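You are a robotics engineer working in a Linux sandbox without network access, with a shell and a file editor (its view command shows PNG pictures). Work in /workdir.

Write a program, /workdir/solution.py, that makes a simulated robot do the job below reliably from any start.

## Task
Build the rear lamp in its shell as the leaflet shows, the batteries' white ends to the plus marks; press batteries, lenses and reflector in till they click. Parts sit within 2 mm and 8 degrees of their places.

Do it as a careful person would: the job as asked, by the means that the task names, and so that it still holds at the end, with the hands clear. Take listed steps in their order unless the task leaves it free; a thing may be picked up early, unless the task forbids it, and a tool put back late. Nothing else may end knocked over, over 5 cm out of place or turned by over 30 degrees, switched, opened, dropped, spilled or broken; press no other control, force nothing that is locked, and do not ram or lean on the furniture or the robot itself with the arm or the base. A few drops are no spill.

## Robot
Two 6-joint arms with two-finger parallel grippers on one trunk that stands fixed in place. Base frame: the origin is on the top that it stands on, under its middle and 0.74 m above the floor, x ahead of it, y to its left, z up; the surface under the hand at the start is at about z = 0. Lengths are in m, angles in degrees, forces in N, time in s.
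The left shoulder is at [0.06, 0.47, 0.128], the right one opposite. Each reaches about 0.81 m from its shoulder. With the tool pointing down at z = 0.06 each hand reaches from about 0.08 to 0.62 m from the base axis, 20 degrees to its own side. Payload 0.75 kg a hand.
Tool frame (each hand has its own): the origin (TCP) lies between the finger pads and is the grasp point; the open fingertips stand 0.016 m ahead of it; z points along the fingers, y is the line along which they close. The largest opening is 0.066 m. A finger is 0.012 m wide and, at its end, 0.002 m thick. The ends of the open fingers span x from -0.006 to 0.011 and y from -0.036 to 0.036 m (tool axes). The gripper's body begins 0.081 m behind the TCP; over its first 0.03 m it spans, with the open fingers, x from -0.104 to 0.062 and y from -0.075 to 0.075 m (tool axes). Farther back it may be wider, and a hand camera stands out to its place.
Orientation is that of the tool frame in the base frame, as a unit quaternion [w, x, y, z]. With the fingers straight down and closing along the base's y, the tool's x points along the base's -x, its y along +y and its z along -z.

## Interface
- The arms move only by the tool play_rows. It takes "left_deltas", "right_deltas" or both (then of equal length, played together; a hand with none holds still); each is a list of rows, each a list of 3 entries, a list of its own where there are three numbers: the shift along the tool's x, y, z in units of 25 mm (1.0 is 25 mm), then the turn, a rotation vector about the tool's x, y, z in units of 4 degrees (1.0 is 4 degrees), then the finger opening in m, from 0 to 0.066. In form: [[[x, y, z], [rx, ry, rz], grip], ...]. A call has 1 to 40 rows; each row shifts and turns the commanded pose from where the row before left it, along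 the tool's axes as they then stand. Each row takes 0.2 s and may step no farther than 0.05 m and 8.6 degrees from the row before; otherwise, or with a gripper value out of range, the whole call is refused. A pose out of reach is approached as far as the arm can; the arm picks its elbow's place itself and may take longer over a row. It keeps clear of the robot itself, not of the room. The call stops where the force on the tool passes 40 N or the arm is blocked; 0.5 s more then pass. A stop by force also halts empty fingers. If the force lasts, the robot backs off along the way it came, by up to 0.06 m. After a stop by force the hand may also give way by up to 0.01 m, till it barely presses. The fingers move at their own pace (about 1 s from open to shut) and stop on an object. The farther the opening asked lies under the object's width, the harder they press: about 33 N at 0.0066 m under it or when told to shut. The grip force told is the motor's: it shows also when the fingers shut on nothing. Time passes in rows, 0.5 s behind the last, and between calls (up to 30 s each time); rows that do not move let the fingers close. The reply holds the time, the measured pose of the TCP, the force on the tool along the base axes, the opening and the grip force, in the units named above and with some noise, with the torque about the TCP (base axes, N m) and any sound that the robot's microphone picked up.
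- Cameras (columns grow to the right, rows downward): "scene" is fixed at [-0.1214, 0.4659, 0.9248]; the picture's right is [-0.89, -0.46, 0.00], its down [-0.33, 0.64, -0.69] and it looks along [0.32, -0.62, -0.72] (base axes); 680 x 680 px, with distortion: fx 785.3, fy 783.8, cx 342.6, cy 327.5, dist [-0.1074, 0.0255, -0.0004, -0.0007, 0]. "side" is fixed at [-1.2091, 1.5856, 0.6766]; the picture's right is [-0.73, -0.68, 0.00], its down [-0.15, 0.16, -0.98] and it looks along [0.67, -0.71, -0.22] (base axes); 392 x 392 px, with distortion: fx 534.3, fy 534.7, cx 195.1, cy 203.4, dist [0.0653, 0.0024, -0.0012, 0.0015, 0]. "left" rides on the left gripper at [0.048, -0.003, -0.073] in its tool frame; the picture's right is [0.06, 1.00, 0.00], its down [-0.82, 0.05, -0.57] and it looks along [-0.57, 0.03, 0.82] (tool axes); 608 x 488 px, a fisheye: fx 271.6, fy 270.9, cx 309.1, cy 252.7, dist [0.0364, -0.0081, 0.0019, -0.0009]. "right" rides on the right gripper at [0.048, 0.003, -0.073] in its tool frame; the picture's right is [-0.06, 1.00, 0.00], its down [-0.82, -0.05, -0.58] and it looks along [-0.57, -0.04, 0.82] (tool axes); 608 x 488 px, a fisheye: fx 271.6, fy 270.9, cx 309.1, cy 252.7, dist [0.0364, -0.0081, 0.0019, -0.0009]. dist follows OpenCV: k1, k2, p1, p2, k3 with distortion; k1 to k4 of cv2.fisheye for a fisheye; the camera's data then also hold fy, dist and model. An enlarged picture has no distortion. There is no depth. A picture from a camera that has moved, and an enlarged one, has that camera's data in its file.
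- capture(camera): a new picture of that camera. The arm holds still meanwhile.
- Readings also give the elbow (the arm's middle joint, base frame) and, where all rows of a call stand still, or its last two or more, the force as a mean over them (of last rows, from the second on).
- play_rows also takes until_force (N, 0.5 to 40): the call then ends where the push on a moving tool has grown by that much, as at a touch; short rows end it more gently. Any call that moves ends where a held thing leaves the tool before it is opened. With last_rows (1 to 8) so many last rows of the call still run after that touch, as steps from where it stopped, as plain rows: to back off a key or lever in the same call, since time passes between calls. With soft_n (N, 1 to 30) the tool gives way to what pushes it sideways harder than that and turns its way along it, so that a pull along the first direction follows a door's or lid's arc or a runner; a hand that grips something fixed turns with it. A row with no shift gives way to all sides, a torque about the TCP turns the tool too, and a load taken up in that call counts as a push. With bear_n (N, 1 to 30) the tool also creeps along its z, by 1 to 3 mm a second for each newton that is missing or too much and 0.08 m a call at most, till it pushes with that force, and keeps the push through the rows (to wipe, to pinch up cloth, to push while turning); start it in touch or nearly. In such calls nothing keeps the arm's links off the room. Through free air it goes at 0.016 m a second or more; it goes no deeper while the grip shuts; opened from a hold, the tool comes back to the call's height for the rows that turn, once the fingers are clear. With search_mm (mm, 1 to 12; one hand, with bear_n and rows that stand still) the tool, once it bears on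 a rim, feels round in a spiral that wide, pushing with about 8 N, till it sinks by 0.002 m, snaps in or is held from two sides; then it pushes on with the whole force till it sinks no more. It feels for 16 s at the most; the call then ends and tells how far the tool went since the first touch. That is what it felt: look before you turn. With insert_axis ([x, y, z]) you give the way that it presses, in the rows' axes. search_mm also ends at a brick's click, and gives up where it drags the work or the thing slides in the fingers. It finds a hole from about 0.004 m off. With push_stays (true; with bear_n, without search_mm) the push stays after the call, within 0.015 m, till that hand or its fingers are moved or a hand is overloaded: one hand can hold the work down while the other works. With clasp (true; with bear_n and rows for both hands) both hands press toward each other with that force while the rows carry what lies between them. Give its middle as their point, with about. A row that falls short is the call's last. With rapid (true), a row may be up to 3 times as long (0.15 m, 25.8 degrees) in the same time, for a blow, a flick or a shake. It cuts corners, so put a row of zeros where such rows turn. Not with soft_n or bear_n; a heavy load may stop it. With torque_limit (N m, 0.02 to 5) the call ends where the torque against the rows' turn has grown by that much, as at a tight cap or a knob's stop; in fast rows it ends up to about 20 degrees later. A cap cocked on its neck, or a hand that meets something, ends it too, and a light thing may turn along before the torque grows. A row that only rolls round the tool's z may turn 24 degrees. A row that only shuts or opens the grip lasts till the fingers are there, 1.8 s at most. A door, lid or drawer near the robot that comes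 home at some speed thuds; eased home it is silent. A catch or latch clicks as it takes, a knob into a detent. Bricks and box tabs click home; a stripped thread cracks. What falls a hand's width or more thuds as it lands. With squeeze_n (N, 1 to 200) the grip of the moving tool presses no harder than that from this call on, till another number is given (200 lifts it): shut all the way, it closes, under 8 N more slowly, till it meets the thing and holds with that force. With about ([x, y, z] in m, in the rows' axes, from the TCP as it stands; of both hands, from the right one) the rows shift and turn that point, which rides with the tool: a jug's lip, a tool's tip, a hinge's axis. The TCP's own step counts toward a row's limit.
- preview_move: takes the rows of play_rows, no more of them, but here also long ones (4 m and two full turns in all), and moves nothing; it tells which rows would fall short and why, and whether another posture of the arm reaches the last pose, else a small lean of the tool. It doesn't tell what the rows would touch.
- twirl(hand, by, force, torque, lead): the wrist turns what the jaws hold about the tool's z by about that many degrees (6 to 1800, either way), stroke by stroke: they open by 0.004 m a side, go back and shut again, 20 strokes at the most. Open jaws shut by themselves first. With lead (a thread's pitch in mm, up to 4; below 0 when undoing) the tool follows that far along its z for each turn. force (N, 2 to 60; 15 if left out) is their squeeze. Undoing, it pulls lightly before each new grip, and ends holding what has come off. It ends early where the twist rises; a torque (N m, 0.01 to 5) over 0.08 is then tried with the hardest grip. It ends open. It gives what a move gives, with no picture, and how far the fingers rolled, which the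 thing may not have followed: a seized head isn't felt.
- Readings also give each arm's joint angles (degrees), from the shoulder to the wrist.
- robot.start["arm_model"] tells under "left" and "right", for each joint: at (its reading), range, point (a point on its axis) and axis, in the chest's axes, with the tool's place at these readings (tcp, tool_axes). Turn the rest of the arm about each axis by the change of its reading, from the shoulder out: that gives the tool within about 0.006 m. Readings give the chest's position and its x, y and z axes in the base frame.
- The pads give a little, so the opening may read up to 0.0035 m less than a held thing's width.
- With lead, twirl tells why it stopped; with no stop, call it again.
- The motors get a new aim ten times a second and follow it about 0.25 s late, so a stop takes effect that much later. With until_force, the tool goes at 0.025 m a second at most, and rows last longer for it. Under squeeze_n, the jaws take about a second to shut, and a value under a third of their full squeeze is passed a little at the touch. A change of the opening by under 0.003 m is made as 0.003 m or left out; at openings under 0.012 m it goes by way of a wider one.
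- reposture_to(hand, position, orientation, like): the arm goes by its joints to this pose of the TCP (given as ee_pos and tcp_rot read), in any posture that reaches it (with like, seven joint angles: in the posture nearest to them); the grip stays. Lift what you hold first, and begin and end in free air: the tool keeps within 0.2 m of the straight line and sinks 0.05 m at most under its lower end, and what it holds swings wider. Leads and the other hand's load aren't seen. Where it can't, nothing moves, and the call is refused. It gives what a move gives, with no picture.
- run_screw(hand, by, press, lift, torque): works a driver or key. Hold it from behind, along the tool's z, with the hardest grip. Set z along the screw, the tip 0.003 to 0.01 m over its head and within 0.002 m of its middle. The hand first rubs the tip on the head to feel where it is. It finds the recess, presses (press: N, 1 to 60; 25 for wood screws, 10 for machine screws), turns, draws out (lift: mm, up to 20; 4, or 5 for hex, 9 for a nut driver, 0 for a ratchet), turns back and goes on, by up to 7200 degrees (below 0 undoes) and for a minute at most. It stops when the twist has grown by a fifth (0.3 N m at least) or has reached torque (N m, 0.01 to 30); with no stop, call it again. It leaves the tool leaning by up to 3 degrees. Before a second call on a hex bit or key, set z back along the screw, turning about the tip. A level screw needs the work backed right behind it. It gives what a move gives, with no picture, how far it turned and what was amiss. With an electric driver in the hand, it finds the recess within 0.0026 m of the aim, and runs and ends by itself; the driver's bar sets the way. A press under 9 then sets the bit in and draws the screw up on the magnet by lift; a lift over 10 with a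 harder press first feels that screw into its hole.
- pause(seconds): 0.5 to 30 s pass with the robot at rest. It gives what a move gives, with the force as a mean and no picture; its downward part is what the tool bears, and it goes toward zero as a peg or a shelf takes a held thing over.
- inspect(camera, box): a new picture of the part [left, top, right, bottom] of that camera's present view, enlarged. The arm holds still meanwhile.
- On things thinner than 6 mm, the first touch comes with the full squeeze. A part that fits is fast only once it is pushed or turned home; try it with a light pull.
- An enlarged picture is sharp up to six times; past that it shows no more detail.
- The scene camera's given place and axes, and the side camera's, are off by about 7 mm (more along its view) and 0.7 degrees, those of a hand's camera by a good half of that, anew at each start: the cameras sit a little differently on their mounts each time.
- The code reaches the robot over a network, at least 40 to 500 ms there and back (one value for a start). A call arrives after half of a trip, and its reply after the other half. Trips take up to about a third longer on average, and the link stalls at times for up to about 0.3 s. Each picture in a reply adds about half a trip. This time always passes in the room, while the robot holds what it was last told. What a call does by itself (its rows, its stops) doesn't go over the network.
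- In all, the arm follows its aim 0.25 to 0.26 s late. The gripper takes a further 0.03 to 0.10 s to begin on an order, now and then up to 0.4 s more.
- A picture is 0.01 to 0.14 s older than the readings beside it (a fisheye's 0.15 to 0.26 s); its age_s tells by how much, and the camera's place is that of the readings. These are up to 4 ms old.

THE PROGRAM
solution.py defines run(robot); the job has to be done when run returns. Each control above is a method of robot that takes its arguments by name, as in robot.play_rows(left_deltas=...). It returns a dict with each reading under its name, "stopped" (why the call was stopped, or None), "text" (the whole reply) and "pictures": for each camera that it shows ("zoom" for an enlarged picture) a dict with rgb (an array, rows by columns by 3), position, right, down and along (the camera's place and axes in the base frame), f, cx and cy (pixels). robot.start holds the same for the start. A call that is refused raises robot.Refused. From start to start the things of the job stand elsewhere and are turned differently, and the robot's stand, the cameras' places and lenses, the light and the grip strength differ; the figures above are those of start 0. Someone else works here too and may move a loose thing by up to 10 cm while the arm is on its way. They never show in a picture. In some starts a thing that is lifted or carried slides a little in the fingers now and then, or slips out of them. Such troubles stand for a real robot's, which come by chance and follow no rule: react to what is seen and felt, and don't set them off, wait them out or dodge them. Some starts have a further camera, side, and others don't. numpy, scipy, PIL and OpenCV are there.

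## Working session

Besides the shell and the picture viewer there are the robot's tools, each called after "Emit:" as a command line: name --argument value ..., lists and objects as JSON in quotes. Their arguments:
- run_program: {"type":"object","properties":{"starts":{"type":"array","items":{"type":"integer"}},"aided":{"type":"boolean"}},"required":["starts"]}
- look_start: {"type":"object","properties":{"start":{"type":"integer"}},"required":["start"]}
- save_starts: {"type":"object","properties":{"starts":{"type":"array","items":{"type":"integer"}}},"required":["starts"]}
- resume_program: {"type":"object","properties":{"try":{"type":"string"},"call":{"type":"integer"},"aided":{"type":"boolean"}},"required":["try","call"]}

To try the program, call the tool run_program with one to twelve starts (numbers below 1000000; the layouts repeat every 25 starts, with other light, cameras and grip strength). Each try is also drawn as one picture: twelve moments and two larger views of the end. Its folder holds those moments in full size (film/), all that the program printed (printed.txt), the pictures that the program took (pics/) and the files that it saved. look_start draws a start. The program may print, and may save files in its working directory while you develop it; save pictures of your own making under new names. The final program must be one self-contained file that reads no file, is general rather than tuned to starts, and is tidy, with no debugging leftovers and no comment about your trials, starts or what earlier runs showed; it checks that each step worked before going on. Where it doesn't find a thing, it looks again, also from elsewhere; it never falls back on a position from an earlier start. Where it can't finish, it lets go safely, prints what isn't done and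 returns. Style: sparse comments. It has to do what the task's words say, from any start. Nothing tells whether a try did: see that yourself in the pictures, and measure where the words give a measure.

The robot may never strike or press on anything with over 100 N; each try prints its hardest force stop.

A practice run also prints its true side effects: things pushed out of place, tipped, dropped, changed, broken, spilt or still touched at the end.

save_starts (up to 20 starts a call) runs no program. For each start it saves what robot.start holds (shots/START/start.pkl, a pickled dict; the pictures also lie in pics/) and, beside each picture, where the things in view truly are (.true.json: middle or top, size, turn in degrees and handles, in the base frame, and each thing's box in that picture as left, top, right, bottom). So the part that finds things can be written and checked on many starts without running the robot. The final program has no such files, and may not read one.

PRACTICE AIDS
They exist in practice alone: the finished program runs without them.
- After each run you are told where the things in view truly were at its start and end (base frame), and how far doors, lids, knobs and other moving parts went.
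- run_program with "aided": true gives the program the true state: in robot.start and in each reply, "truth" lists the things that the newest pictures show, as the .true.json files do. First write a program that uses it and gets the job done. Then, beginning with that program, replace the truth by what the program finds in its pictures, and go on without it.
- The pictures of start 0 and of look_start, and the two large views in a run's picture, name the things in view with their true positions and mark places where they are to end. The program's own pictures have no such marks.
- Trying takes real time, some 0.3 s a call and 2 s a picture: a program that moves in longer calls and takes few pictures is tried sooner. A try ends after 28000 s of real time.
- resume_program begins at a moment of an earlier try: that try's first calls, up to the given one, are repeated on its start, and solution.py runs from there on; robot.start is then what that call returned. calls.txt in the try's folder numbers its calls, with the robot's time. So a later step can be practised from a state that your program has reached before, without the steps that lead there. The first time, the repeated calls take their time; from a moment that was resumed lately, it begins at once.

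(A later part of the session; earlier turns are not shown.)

View /workdir/v/a.png

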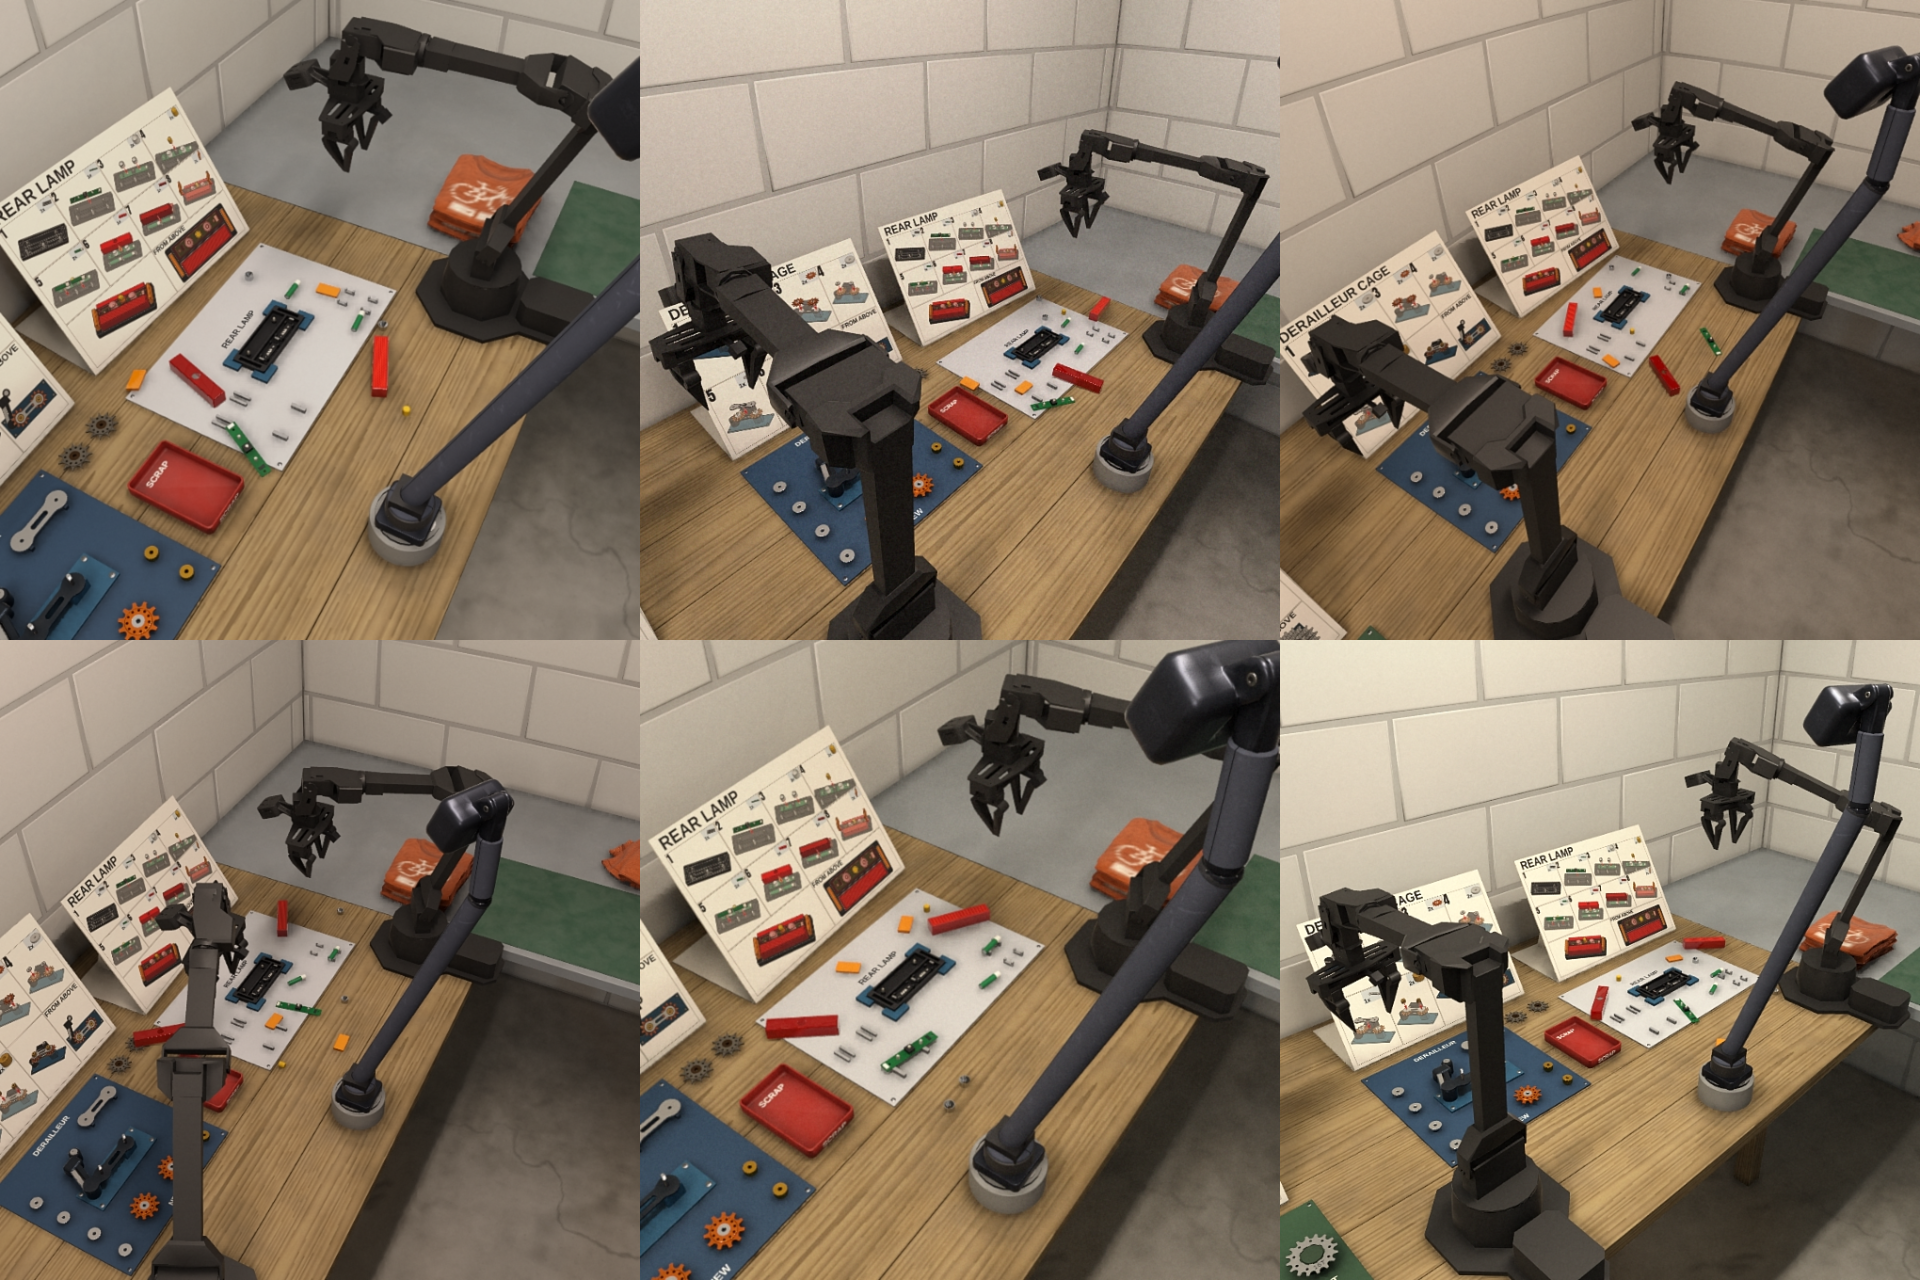

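View /workdir/v/b.png

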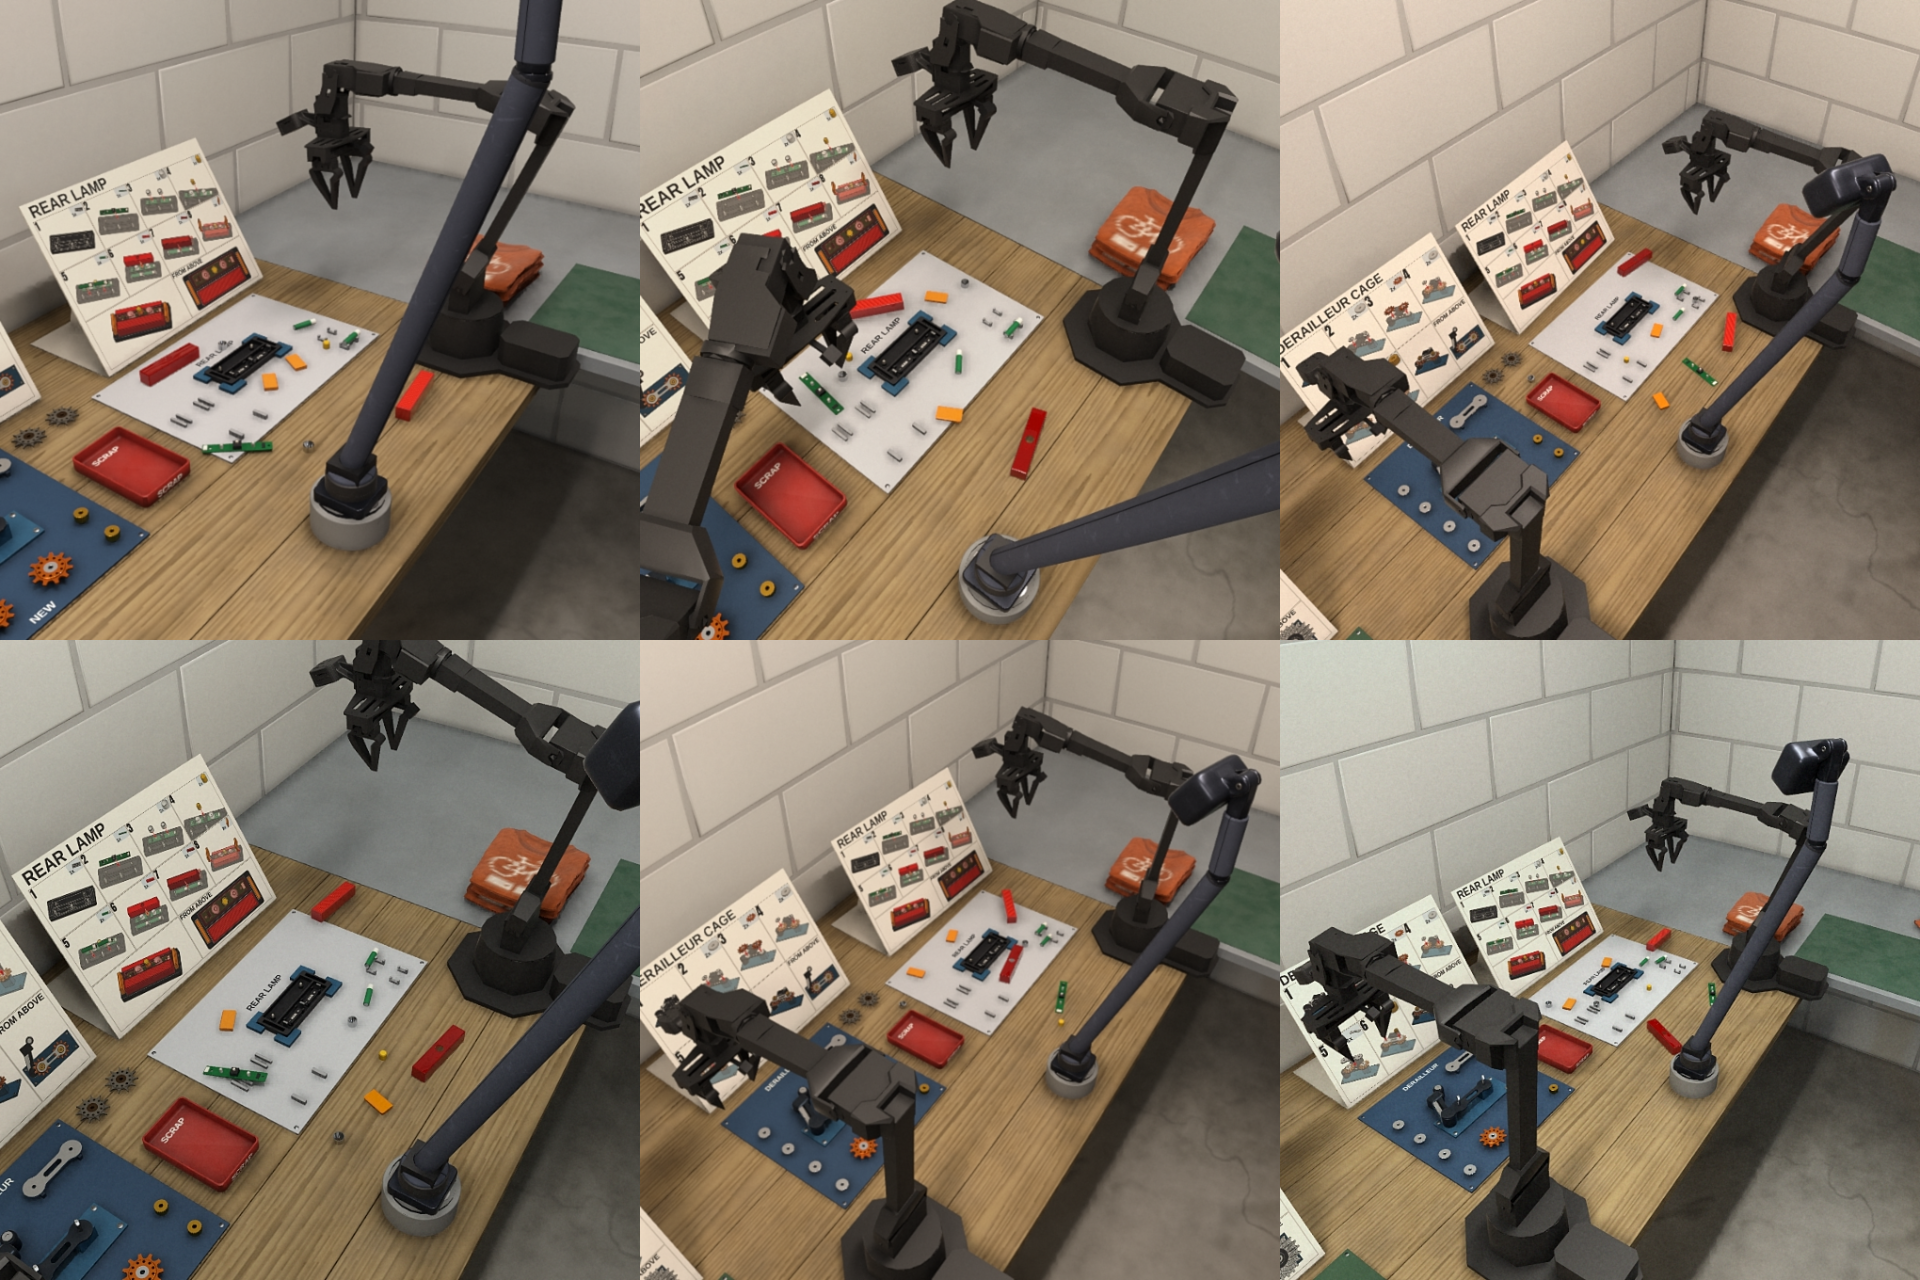

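```bash
cd /workdir; python3 -c "
import json,glob,pickle
names=['lamp shell','circuit board','mirror cup','lamp button','battery','side lens','lamp lens','reflector']
for i in range(15):
    seen=[]
    for f in sorted(glob.glob(f'shots/{i}/pics/*.true.json')):
        for t in json.load(open(f))['things']:
            t.pop('box',None)
            if t not in seen: seen.append(t)
    d=pickle.load(open(f'shots/{i}/start.pkl','rb'))
    print('START',i,d['left_ee_pos'],d['right_ee_pos'],list(d['pictures']), d['arm_model']['right']['point'][1], d['chest position'])
    for n in names:
        print('  ',n, [(t['centre'],t['yaw'],t['tilt']) for t in seen if t['name']==n])
    print('   other',[(t['name'],t['centre']) for t in seen if t['name'] not in names])
"
```

```text
START 0 [0.396, 0.4695, 0.236] [0.2993, -0.4446, 0.2408] ['scene', 'right', 'left', 'side'] [0.06, -0.47, 0.0] [0.0001, -0.0001, 0.1281]
   lamp shell [([0.33, -0.21, 0.012], -90.0, 0)]
   circuit board [([0.253, -0.012, 0.013], -26.0, 11)]
   mirror cup [([0.438, -0.322, 0.009], 26.0, 0), ([0.179, -0.326, 0.005], 88.0, 0)]
   lamp button [([0.076, -0.182, 0.006], -29.0, 0)]
   battery [([0.219, -0.313, 0.009], -84.0, 0), ([0.353, -0.329, 0.009], -89.0, 0)]
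   side lens [([0.474, -0.04, 0.006], 0.0, 79), ([0.297, -0.357, 0.007], -84.0, 90)]
   lamp lens [([0.385, -0.08, 0.015], -17.0, 0)]
   reflector [([0.146, -0.24, 0.011], -67.0, 0)]
   other [('new jockey wheel', [0.238, 0.355, 0.015]), ('cage plate', [0.44, 0.222, 0.014]), ('new jockey wheel', [0.238, 0.27, 0.015]), ('leaflet', [0.629, 0.25, 0.133]), ('folded orange t-shirt', [0.122, -0.713, 0.052])]
START 1 [0.3962, 0.4695, 0.2626] [0.3356, -0.3578, 0.2681] ['scene', 'right', 'left', 'side'] [0.06, -0.47, 0.0] [-0.0001, -0.0001, 0.1279]
   lamp shell [([0.33, -0.21, 0.012], -90.0, 0)]
   circuit board [([0.19, -0.066, 0.01], -119.0, 7)]
   mirror cup [([0.458, -0.4, 0.009], 3.0, 0), ([0.389, -0.328, 0.009], 46.0, 0)]
   lamp button [([0.367, -0.384, 0.01], 140.0, 0)]
   battery [([0.334, -0.344, 0.009], -82.0, 0), ([0.249, -0.269, 0.009], -81.0, 0)]
   side lens [([0.36, 0.001, 0.006], 90.0, 76), ([0.264, -0.064, 0.007], 0.0, 90)]
   lamp lens [([0.19, -0.161, 0.015], -168.0, 4)]
   reflector [([0.301, -0.459, 0.013], 100.0, 2)]
   other [('new jockey wheel', [0.238, 0.355, 0.015]), ('leaflet', [0.614, -0.245, 0.133]), ('cage plate', [0.44, 0.222, 0.014]), ('new jockey wheel', [0.238, 0.27, 0.015]), ('leaflet', [0.629, 0.25, 0.133])]
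START 2 [0.3953, 0.4698, 0.2036] [0.299, -0.4114, 0.3109] ['scene', 'right', 'left', 'side'] [0.06, -0.47, 0.0] [0.0, -0.0001, 0.128]
   lamp shell [([0.33, -0.21, 0.012], -90.0, 0)]
   circuit board [([0.082, -0.211, 0.006], 137.0, 0)]
   mirror cup [([0.443, -0.344, 0.009], -110.0, 0), ([0.283, -0.39, 0.009], 85.0, 0)]
   lamp button [([0.26, -0.136, 0.01], -77.0, 0)]
   battery [([0.218, -0.355, 0.014], -90.0, 0), ([0.373, -0.366, 0.009], -92.0, 0)]
   side lens [([0.254, -0.024, 0.007], -104.0, 90), ([0.418, -0.226, 0.007], 38.0, 90)]
   lamp lens [([0.128, -0.045, 0.011], 144.0, 0)]
   reflector [([0.413, -0.091, 0.015], 117.0, 0)]
   other [('new jockey wheel', [0.238, 0.355, 0.015]), ('cage plate', [0.44, 0.222, 0.014]), ('new jockey wheel', [0.238, 0.27, 0.015]), ('leaflet', [0.629, 0.25, 0.133]), ('thumb nut', [0.277, 0.188, 0.013])]
START 3 [0.2881, -0.0071, 0.2099] [0.2712, -0.3636, 0.2439] ['scene', 'right', 'left', 'side'] [0.06, -0.47, 0.0] [0.0, 0.0002, 0.128]
   lamp shell [([0.33, -0.21, 0.012], -90.0, 0)]
   circuit board [([0.217, -0.177, 0.01], 11.0, 0)]
   mirror cup [([0.272, -0.503, 0.005], -94.0, 0), ([0.14, -0.242, 0.005], 171.0, 0)]
   lamp button [([0.176, -0.027, 0.006], 91.0, 90)]
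   battery [([0.218, -0.355, 0.014], -90.0, 0), ([0.257, -0.247, 0.009], -119.0, 0)]
   side lens [([0.096, -0.131, 0.003], -174.0, 90), ([0.245, -0.119, 0.007], -3.0, 90)]
   lamp lens [([0.431, 0.021, 0.016], -139.0, 1)]
   reflector [([0.38, -0.41, 0.015], -63.0, 0)]
   other [('scrap tray', [0.295, 0.082, 0.011]), ('thumb nut', [0.277, 0.188, 0.013]), ('worn jockey wheel', [0.47, 0.053, 0.003]), ('thumb nut', [0.222, 0.188, 0.013]), ('worn jockey wheel', [0.47, 0.115, 0.003])]
START 4 [0.3962, 0.4697, 0.2493] [0.2602, -0.3854, 0.2552] ['scene', 'right', 'left', 'side'] [0.06, -0.47, 0.0] [0.0, 0.0, 0.128]
   lamp shell [([0.33, -0.21, 0.012], -90.0, 0)]
   circuit board [([0.232, -0.092, 0.018], 78.0, 0)]
   mirror cup [([0.128, -0.049, 0.005], -144.0, 0), ([0.136, -0.097, 0.005], 41.0, 0)]
   lamp button [([0.414, -0.373, 0.01], -170.0, 0)]
   battery [([0.22, -0.287, 0.009], -99.0, 0), ([0.262, -0.355, 0.014], -90.0, 0)]
   side lens [([0.428, -0.178, 0.007], -60.0, 90), ([0.419, -0.319, 0.007], 28.0, 90)]
   lamp lens [([0.393, -0.033, 0.015], 40.0, 0)]
   reflector [([0.345, -0.376, 0.015], 58.0, 0)]
   other [('new jockey wheel', [0.238, 0.355, 0.015]), ('cage plate', [0.44, 0.222, 0.014]), ('new jockey wheel', [0.238, 0.27, 0.015]), ('leaflet', [0.629, 0.25, 0.133]), ('thumb nut', [0.277, 0.188, 0.013])]
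START 5 [0.3954, 0.4708, 0.2035] [0.2974, -0.358, 0.3376] ['scene', 'right', 'left', 'side'] [0.06, -0.47, 0.0] [0.0001, -0.0001, 0.128]
   lamp shell [([0.33, -0.21, 0.012], -90.0, 0)]
   circuit board [([0.229, -0.167, 0.01], -24.0, 0)]
   mirror cup [([0.135, -0.376, 0.005], 42.0, 0), ([0.355, -0.359, 0.009], 85.0, 0)]
   lamp button [([0.425, -0.157, 0.01], 107.0, 0)]
   battery [([0.239, -0.281, 0.009], -68.0, 0), ([0.279, -0.346, 0.009], -88.0, 0)]
   side lens [([0.094, -0.117, 0.003], 32.0, 90), ([0.4, -0.33, 0.007], 157.0, 90)]
   lamp lens [([0.373, -0.044, 0.015], -53.0, 0)]
   reflector [([0.394, -0.442, 0.014], 56.0, 3)]
   other [('new jockey wheel', [0.238, 0.355, 0.015]), ('cage plate', [0.44, 0.222, 0.014]), ('new jockey wheel', [0.238, 0.27, 0.015]), ('leaflet', [0.629, 0.25, 0.133]), ('thumb nut', [0.277, 0.188, 0.013])]
START 6 [0.3958, 0.4701, 0.2289] [0.2881, -0.4393, 0.2338] ['scene', 'right', 'left', 'side'] [0.06, -0.47, 0.0] [-0.0, 0.0002, 0.128]
   lamp shell [([0.33, -0.21, 0.012], -90.0, 0)]
   circuit board [([0.205, -0.034, 0.01], 38.0, 0)]
   mirror cup [([0.391, -0.229, 0.009], -144.0, 0), ([0.122, -0.089, 0.005], 42.0, 0)]
   lamp button [([0.245, -0.326, 0.01], -89.0, 0)]
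   battery [([0.218, -0.364, 0.014], -90.0, 1), ([0.315, -0.363, 0.009], -113.0, 0)]
   side lens [([0.259, -0.256, 0.007], 61.0, 90), ([0.261, -0.187, 0.007], 42.0, 90)]
   lamp lens [([0.419, -0.131, 0.015], -95.0, 0)]
   reflector [([0.051, -0.276, 0.011], 97.0, 0)]
   other [('new jockey wheel', [0.238, 0.355, 0.015]), ('cage plate', [0.44, 0.222, 0.014]), ('new jockey wheel', [0.238, 0.27, 0.015]), ('leaflet', [0.629, 0.25, 0.133]), ('folded orange t-shirt', [0.122, -0.713, 0.052])]
START 7 [0.2885, -0.0011, 0.2103] [0.384, -0.4157, 0.2701] ['scene', 'right', 'left', 'side'] [0.06, -0.47, 0.0] [-0.0001, -0.0001, 0.1279]
   lamp shell [([0.33, -0.21, 0.012], -90.0, 0)]
   circuit board [([0.387, -0.064, 0.01], -7.0, 0)]
   mirror cup [([0.38, -0.106, 0.009], 36.0, 0), ([0.348, -0.389, 0.009], 172.0, 0)]
   lamp button [([0.398, -0.14, 0.01], 58.0, 0)]
   battery [([0.218, -0.355, 0.014], -90.0, 0), ([0.25, -0.243, 0.009], -55.0, 0)]
   side lens [([0.369, -0.333, 0.007], 118.0, 90), ([0.202, -0.157, 0.007], -151.0, 90)]
   lamp lens [([0.078, -0.189, 0.011], 107.0, 0)]
   reflector [([0.44, -0.24, 0.015], 52.0, 0)]
   other [('scrap tray', [0.295, 0.082, 0.011]), ('thumb nut', [0.277, 0.188, 0.013]), ('thumb nut', [0.222, 0.188, 0.013]), ('worn jockey wheel', [0.47, 0.053, 0.003]), ('worn jockey wheel', [0.47, 0.115, 0.003])]
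START 8 [0.3959, 0.4697, 0.2431] [0.2761, -0.4275, 0.2494] ['scene', 'right', 'left', 'side'] [0.06, -0.47, 0.0] [0.0001, 0.0001, 0.128]
   lamp shell [([0.33, -0.21, 0.012], -90.0, 0)]
   circuit board [([0.106, -0.172, 0.006], 168.0, 0)]
   mirror cup [([0.229, -0.358, 0.009], 55.0, 0), ([0.396, 0.071, 0.005], -45.0, 0)]
   lamp button [([0.255, -0.097, 0.01], 28.0, 0)]
   battery [([0.237, -0.293, 0.009], -89.0, 0), ([0.278, -0.367, 0.009], -90.0, 0)]
   side lens [([0.25, -0.216, 0.007], 19.0, 90), ([0.131, -0.05, 0.003], -120.0, 90)]
   lamp lens [([0.425, -0.38, 0.015], 81.0, 0)]
   reflector [([0.108, -0.312, 0.011], 114.0, 0)]
   other [('new jockey wheel', [0.238, 0.355, 0.015]), ('cage plate', [0.44, 0.222, 0.014]), ('new jockey wheel', [0.238, 0.27, 0.015]), ('leaflet', [0.629, 0.25, 0.133]), ('folded orange t-shirt', [0.122, -0.713, 0.052])]
START 9 [0.3951, 0.4698, 0.2033] [0.3306, -0.4759, 0.3375] ['scene', 'right', 'left', 'side'] [0.06, -0.47, 0.0] [-0.0, -0.0, 0.128]
   lamp shell []
   circuit board [([0.328, -0.042, 0.016], 18.0, 7)]
   mirror cup [([0.232, -0.223, 0.009], 35.0, 0), ([0.139, -0.028, 0.005], 45.0, 0)]
   lamp button [([0.158, -0.191, 0.006], 143.0, 0)]
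   battery [([0.238, -0.288, 0.009], -71.0, 0), ([0.277, -0.369, 0.009], -82.0, 0)]
   side lens [([0.403, -0.125, 0.007], -151.0, 90), ([0.123, -0.112, 0.003], -107.0, 90)]
   lamp lens [([0.086, -0.235, 0.011], 81.0, 0)]
   reflector [([0.41, -0.462, 0.013], 85.0, 2)]
   other [('new jockey wheel', [0.238, 0.355, 0.015]), ('cage plate', [0.44, 0.222, 0.014]), ('new jockey wheel', [0.238, 0.27, 0.015]), ('leaflet', [0.629, 0.25, 0.133]), ('thumb nut', [0.277, 0.188, 0.013]), ('sixteen-tooth cog', [0.168, 0.71, 0.021])]
START 10 [0.3954, 0.4706, 0.2032] [0.3576, -0.3795, 0.3149] ['scene', 'right', 'left', 'side'] [0.06, -0.47, 0.0] [-0.0, 0.0, 0.1281]
   lamp shell [([0.33, -0.21, 0.012], -90.0, 0)]
   circuit board [([0.12, -0.191, 0.006], 111.0, 0)]
   mirror cup [([0.271, -0.29, 0.009], 74.0, 0), ([0.395, 0.027, 0.005], -149.0, 0)]
   lamp button [([0.083, -0.117, 0.006], -107.0, 0)]
   battery [([0.235, -0.329, 0.009], -91.0, 0), ([0.262, -0.355, 0.014], -90.0, 0)]
   side lens [([0.431, -0.218, 0.007], 21.0, 90), ([0.429, -0.069, 0.007], -76.0, 90)]
   lamp lens [([0.26, -0.208, 0.015], -77.0, 0)]
   reflector [([0.371, -0.384, 0.015], -51.0, 0)]
   other [('new jockey wheel', [0.238, 0.355, 0.015]), ('cage plate', [0.44, 0.222, 0.014]), ('new jockey wheel', [0.238, 0.27, 0.015]), ('leaflet', [0.629, 0.25, 0.133]), ('leaflet', [0.598, -0.296, 0.133])]
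START 11 [0.3959, 0.4706, 0.2503] [0.3265, -0.4484, 0.2555] ['scene', 'right', 'left', 'side'] [0.06, -0.47, 0.0] [-0.0001, -0.0, 0.1282]
   lamp shell [([0.33, -0.21, 0.012], -90.0, 0)]
   circuit board [([0.101, -0.308, 0.006], 118.0, 0)]
   mirror cup [([0.409, -0.039, 0.009], -9.0, 0), ([0.314, -0.104, 0.009], 57.0, 0)]
   lamp button [([0.242, -0.235, 0.01], 99.0, 0)]
   battery [([0.314, -0.333, 0.009], -89.0, 0), ([0.281, -0.367, 0.009], -100.0, 0)]
   side lens [([0.397, -0.276, 0.007], 21.0, 90), ([0.37, -0.07, 0.007], 14.0, 90)]
   lamp lens [([0.118, -0.086, 0.011], 152.0, 0)]
   reflector [([0.334, -0.448, 0.014], -88.0, 3)]
   other [('new jockey wheel', [0.238, 0.355, 0.015]), ('cage plate', [0.44, 0.222, 0.014]), ('new jockey wheel', [0.238, 0.27, 0.015]), ('leaflet', [0.629, 0.25, 0.133]), ('thumb nut', [0.277, 0.188, 0.013])]
START 12 [0.3962, 0.4695, 0.2552] [0.3363, -0.4473, 0.2614] ['scene', 'right', 'left', 'side'] [0.06, -0.47, 0.0] [0.0001, -0.0001, 0.1281]
   lamp shell [([0.33, -0.26, 0.012], -90.0, 0)]
   circuit board [([0.125, -0.085, 0.006], -61.0, 0)]
   mirror cup [([0.359, -0.06, 0.009], -65.0, 0), ([0.244, -0.188, 0.009], 83.0, 0)]
   lamp button [([0.354, -0.134, 0.01], 161.0, 0)]
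   battery [([0.232, -0.297, 0.009], -59.0, 0), ([0.222, -0.364, 0.009], -98.0, 0)]
   side lens [([0.416, -0.401, 0.007], 71.0, 90), ([0.415, -0.201, 0.007], 97.0, 90)]
   lamp lens [([0.115, -0.29, 0.011], 152.0, 0)]
   reflector [([0.431, -0.054, 0.015], 128.0, 5)]
   other [('new jockey wheel', [0.238, 0.305, 0.015]), ('leaflet', [0.62, -0.267, 0.133]), ('sixteen-tooth cog', [0.168, 0.66, 0.021]), ('new jockey wheel', [0.238, 0.22, 0.015]), ('cage plate', [0.44, 0.172, 0.014])]
START 13 [0.288, -0.0007, 0.2105] [0.3254, -0.5038, 0.25] ['scene', 'right', 'left', 'side'] [0.06, -0.47, 0.0] [-0.0, 0.0001, 0.1281]
   lamp shell [([0.33, -0.21, 0.012], -90.0, 0)]
   circuit board [([0.165, -0.224, 0.008], 62.0, 4)]
   mirror cup [([0.334, -0.497, 0.005], -72.0, 0), ([0.314, -0.372, 0.009], 91.0, 0)]
   lamp button [([0.259, -0.156, 0.01], -134.0, 0)]
   battery [([0.233, -0.337, 0.009], -93.0, 0), ([0.25, -0.276, 0.009], -100.0, 0)]
   side lens [([0.456, -0.227, 0.007], -30.0, 90), ([0.164, -0.12, 0.003], -91.0, 90)]
   lamp lens [([0.353, -0.039, 0.015], 96.0, 0)]
   reflector [([0.429, -0.331, 0.015], -103.0, 0)]
   other [('scrap tray', [0.295, 0.082, 0.011]), ('thumb nut', [0.277, 0.188, 0.013]), ('worn jockey wheel', [0.47, 0.053, 0.003]), ('thumb nut', [0.222, 0.188, 0.013]), ('worn jockey wheel', [0.47, 0.115, 0.003])]
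START 14 [0.2889, -0.0018, 0.2105] [0.397, -0.4474, 0.2479] ['scene', 'right', 'left', 'side'] [0.06, -0.47, 0.0] [-0.0, -0.0001, 0.128]
   lamp shell [([0.33, -0.21, 0.012], -90.0, 0)]
   circuit board [([0.103, -0.235, 0.006], 113.0, 0)]
   mirror cup [([0.291, 0.001, 0.007], -57.0, 19), ([0.265, -0.042, 0.009], -126.0, 0)]
   lamp button [([0.249, -0.187, 0.01], -27.0, 0)]
   battery [([0.346, -0.347, 0.009], -98.0, 0), ([0.313, -0.341, 0.009], -84.0, 0)]
   side lens [([0.428, -0.255, 0.007], 33.0, 90), ([0.508, -0.003, 0.003], 78.0, 90)]
   lamp lens [([0.423, -0.118, 0.015], -91.0, 0)]
   reflector [([0.296, -0.085, 0.015], -180.0, 0)]
   other [('scrap tray', [0.295, 0.082, 0.011]), ('thumb nut', [0.277, 0.188, 0.013]), ('worn jockey wheel', [0.47, 0.053, 0.003]), ('thumb nut', [0.222, 0.188, 0.013]), ('worn jockey wheel', [0.47, 0.115, 0.003])]
```

```bash
cd /workdir; cat > lib0.py <<'EOF'
import numpy as np, cv2, pickle, time
from scipy.spatial.transform import Rotation as Rot

def qmat(q):
    return Rot.from_quat([q[1], q[2], q[3], q[0]]).as_matrix()

def down(yaw=0.0, pitch=0.0):
    """Fingers down, turned by yaw about z; pitch leans the fingers toward the tool's -x."""
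    return Rot.from_euler('z', yaw, degrees=True).as_matrix() @ np.diag([-1., 1, -1]) @ Rot.from_euler('y', -pitch, degrees=True).as_matrix()

class Arm:
    def __init__(s, robot, hand='right'):
        s.robot, s.hand = robot, hand
        s.take(robot.start)
        s.cp, s.cR = s.p.copy(), s.R.copy()
        s.grip = 0.066
    def take(s, r):
        s.r = r
        if s.hand + '_ee_pos' in r:
            s.p = np.array(r[s.hand + '_ee_pos'], float); s.R = qmat(r[s.hand + '_tcp_rot'])
            s.w = r[s.hand + '_width']; s.F = np.array(r[s.hand + '_wrist_force']); s.q = np.array(r[s.hand + '_joint angles'])
        return r
    def rows(s, p, R, step=0.03, turn=7.0, p0=None, R0=None):
        p0 = s.cp if p0 is None else p0; R0 = s.cR if R0 is None else R0
        rv = Rot.from_matrix(R0.T @ R).as_rotvec()
        n = int(max(1, np.ceil(np.linalg.norm(p - p0) / step), np.ceil(np.degrees(np.linalg.norm(rv)) / turn)))
        out = []
        for i in range(n):
            Ri = R0 @ Rot.from_rotvec(rv * i / n).as_matrix()
            out.append([(Ri.T @ (p - p0) / n / 0.025).tolist(), (np.degrees(rv) / n / 4).tolist(), s.grip])
        return out
    def play(s, rows, **k):
        return s.take(s.robot.play_rows(**{s.hand + '_deltas': rows}, **k))
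    def go(s, p, R=None, step=0.03, turn=7.0, **k):
        p = np.array(p, float); R = s.cR if R is None else R
        rows = s.rows(p, R, step, turn)
        for i in range(0, len(rows), 40):
            r = s.play(rows[i:i + 40], **k)
        s.cp, s.cR = p, R
        return r
    def err(s):
        return np.round((s.p - s.cp) * 1000, 1), np.round(np.degrees(Rot.from_matrix(s.R @ s.cR.T).as_rotvec()), 2)
EOF
cat > e1.py <<'EOF'
def run(robot):
    a = Arm(robot)
    log = []
    robot.inspect(camera='scene', box=[0, 80, 280, 400])
    robot.inspect(camera='scene', box=[230, 310, 343, 410])
    r = a.go([0.36, -0.24, 0.24], down(0, 25)); print(a.err(), r['text'], list(r['pictures']), r.keys())
    r = robot.capture(camera='right'); print(r['text'], r.keys())
    for box in ([150, 150, 310, 310], [300, 150, 460, 310], [150, 280, 310, 440], [300, 280, 460, 440], [150, 60, 310, 220], [300, 60, 460, 220]):
        r = robot.inspect(camera='right', box=box)
    print(r['text'], {k: (v.shape if k == 'rgb' else v) for k, v in r['pictures']['zoom'].items()})
    r = a.go([0.30, -0.21, 0.10], down(0, 0)); print(a.err())
    r = robot.capture(camera='right')
    r = robot.inspect(camera='right', box=[180, 60, 440, 320])
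    r = a.go([0.33, -0.21, 0.06], down(0, 0)); print(a.err())
    r = robot.capture(camera='right')
    r = robot.inspect(camera='right', box=[160, 60, 460, 320])
    r = robot.inspect(camera='right', box=[180, 80, 310, 210])
    r = robot.inspect(camera='right', box=[300, 80, 430, 210])
    for i in range(3):
        r = a.go(a.cp); print(a.err(), a.F, r['time_s'])
    for i in range(6):
        r = a.go(a.cp + [0.001, 0, 0]); print(a.err(), a.p, a.F, r['time_s'])
    for i in range(6):
        r = a.go(a.cp + [-0.001, 0, 0]); print(a.err(), a.p, a.F, r['time_s'])
    for i in range(6):
        r = a.go(a.cp + [0, 0.001, 0]); print(a.err(), a.p, a.F, r['time_s'])
    for i in range(6):
        r = a.go(a.cp + [0, -0.001, 0]); print(a.err(), a.p, a.F, r['time_s'])
    for i in range(6):
        r = a.go(a.cp + [0, 0, 0.001]); print(a.err(), a.p, a.F, r['time_s'])
    for i in range(6):
        r = a.go(a.cp + [0, 0, -0.001]); print(a.err(), a.p, a.F, r['time_s'])
EOF
cat lib0.py e1.py > solution.py
```

```text
(no output)
```

Emit:
run_program --starts '[0]' --aided true

```text
start 0: the program ran to its end; ended at 41 s after 57 calls; force stops 0; side effects: none; picture: runs/002_start0/film.png
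truly, at the start (base frame, m): circuit board middle [0.253, -0.012, 0.013], turned -26.0 degrees; mirror cup middle [0.438, -0.322, 0.009], turned 26.0 degrees; mirror cup middle [0.179, -0.326, 0.005], turned 88.0 degrees; lamp button middle [0.076, -0.182, 0.006], turned -29.0 degrees; battery middle [0.219, -0.313, 0.009], turned -84.0 degrees; side lens middle [0.474, -0.04, 0.006], turned 0.0 degrees; battery middle [0.353, -0.329, 0.009], turned -89.0 degrees; side lens middle [0.297, -0.357, 0.007], turned -84.0 degrees; lamp lens middle [0.385, -0.08, 0.015], turned -17.0 degrees; reflector middle [0.146, -0.24, 0.011], turned -67.0 degrees; new jockey wheel middle [0.238, 0.355, 0.015], turned -90.0 degrees; lamp shell middle [0.33, -0.21, 0.012], turned -90.0 degrees; cage plate middle [0.44, 0.222, 0.014], turned -90.0 degrees; new jockey wheel middle [0.238, 0.27, 0.015], turned -90.0 degrees; leaflet middle [0.629, 0.25, 0.133], turned -90.0 degrees; folded orange t-shirt middle [0.122, -0.713, 0.052], turned -180.0 degrees
truly, at the end (base frame, m): circuit board middle [0.253, -0.012, 0.013], turned -26.0 degrees; mirror cup middle [0.179, -0.326, 0.005], turned 88.0 degrees; lamp button middle [0.076, -0.182, 0.006], turned -29.0 degrees; battery middle [0.219, -0.313, 0.009], turned -84.0 degrees; side lens middle [0.474, -0.04, 0.006], turned 0.0 degrees; battery middle [0.353, -0.329, 0.009], turned -89.0 degrees; side lens middle [0.297, -0.357, 0.007], turned -84.0 degrees; lamp lens middle [0.385, -0.08, 0.015], turned -17.0 degrees; reflector middle [0.146, -0.24, 0.011], turned -67.0 degrees; lamp shell middle [0.33, -0.21, 0.012], turned -90.0 degrees; leaflet middle [0.619, -0.235, 0.133], turned -94.0 degrees; new jockey wheel middle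 [0.238, 0.355, 0.015], turned -90.0 degrees; scrap tray middle [0.295, 0.082, 0.011], turned -90.0 degrees; worn jockey wheel middle [0.47, 0.053, 0.003], turned -90.0 degrees; cage plate middle [0.44, 0.222, 0.014], turned -90.0 degrees; new jockey wheel middle [0.238, 0.27, 0.015], turned -90.0 degrees
-1.3]), array([-0.69,  0.  ,  0.11])) [ 0.3322 -0.2107  0.0587] [2.4 1.1 0.5] 21.4
(array([ 2.2, -2.7, -1.3]), array([-0.69,  0.  ,  0.11])) [ 0.3322 -0.2107  0.0587] [ 0.4 -0.5  0.9] 22.3
(array([ 1.2, -3.1, -1.4]), array([-0.69,  0.  ,  0.11])) [ 0.3312 -0.2101  0.0586] [-0.3 -2.1  0.1] 23.1
(array([ 0.9, -3.7, -1.3]), array([-0.57,  0.  ,  0.11])) [ 0.3309 -0.2097  0.0587] [-2.7 -3.3 -0.4] 24.0
(array([ 0.4, -3.4, -1.3]), array([-0.57,  0.  ,  0.11])) [ 0.3304 -0.2084  0.0587] [-4.1 -3.9  0. ] 24.8
(array([ 0.6, -3.9, -1.4]), array([-0.57,  0.  ,  0.11])) [ 0.3306 -0.2079  0.0586] [-4.8 -5.5 -0.7] 25.6
(array([ 0.6, -2.6, -1.1]), array([-0.57,  0.  ,  0.11])) [ 0.3306 -0.2076  0.0589] [-3.3 -4.2 -0.4] 26.5
(array([ 0.6, -1.5, -1. ]), array([-0.57,  0.  ,  0.11])) [ 0.3306 -0.2075  0.059 ] [-3.2 -2.9 -1.5] 27.3
(array([ 0.9, -0.6, -1. ]), array([-0.57,  0.  ,  0.11])) [ 0.3309 -0.2076  0.059 ] [-1.4 -1.   0. ] 28.1
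(array([ 1.6, -0.7, -1.1]), array([-0.57,  0.  ,  0.  ])) [ 0.3316 -0.2087  0.0589] [0.7 1.9 0.9] 29.0
(array([ 1.6,  0.3, -1.1]), array([-0.57,  0.  ,  0.  ])) [ 0.3316 -0.2087  0.0589] [2.  2.8 0.7] 29.8
(array([ 2. ,  0.7, -1.1]), array([-0.57,  0.  ,  0.  ])) [ 0.332  -0.2093  0.0589] [2.3 2.4 0.5] 30.7
(array([ 1.6,  0.2, -2.5]), array([-0.69,  0.11,  0.  ])) [ 0.3316 -0.2098  0.0585] [3.7 4.  0.2] 31.5
(array([ 1.5,  0.2, -3.5]), array([-0.69,  0.11,  0.  ])) [ 0.3315 -0.2098  0.0585] [ 2.1  2.9 -1.5] 32.3
(array([ 1.4,  0.2, -4.5]), array([-0.69,  0.11,  0.  ])) [ 0.3314 -0.2098  0.0585] [ 2.   2.8 -1.9] 33.1
(array([ 1. , -0.3, -5.4]), array([-0.8 ,  0.23,  0.  ])) [ 0.331  -0.2103  0.0586] [ 2.5  2.2 -2.2] 34.0
(array([ 0.4, -0.7, -6.5]), array([-0.92,  0.34,  0.  ])) [ 0.3304 -0.2107  0.0585] [ 3.4  3.3 -2.8] 34.8
(array([ 0.1, -1.1, -7.4]), array([-1.03,  0.46,  0.  ])) [ 0.3301 -0.2111  0.0586] [ 2.6  2.5 -3.2] 35.7
(array([ 0.1, -1.1, -6.3]), array([-1.03,  0.46,  0.  ])) [ 0.3301 -0.2111  0.0587] [ 4.5  5.1 -3. ] 36.5
(array([ 0.3, -1.4, -5. ]), array([-1.03,  0.46,  0.  ])) [ 0.3303 -0.2114  0.059 ] [ 2.5  2.8 -0.3] 37.4
(array([ 0.5, -1.3, -4. ]), array([-1.03,  0.46,  0.  ])) [ 0.3305 -0.2113  0.059 ] [ 4.4  3.9 -0.9] 38.2
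(array([ 0.8, -1. , -3. ]), array([-0.92,  0.34,  0.  ])) [ 0.3308 -0.211   0.059 ] [4.3 4.1 0.3] 39.0
(array([ 0.7, -1.1, -2. ]), array([-0.92,  0.34,  0.  ])) [ 0.3307 -0.2111  0.059 ] [3.3 4.  0. ] 39.9
(array([ 0.8, -1.2, -2.2]), array([-0.8 ,  0.23,  0.  ])) [ 0.3308 -0.2112  0.0578] [4.6 3.8 0.3] 40.7
```

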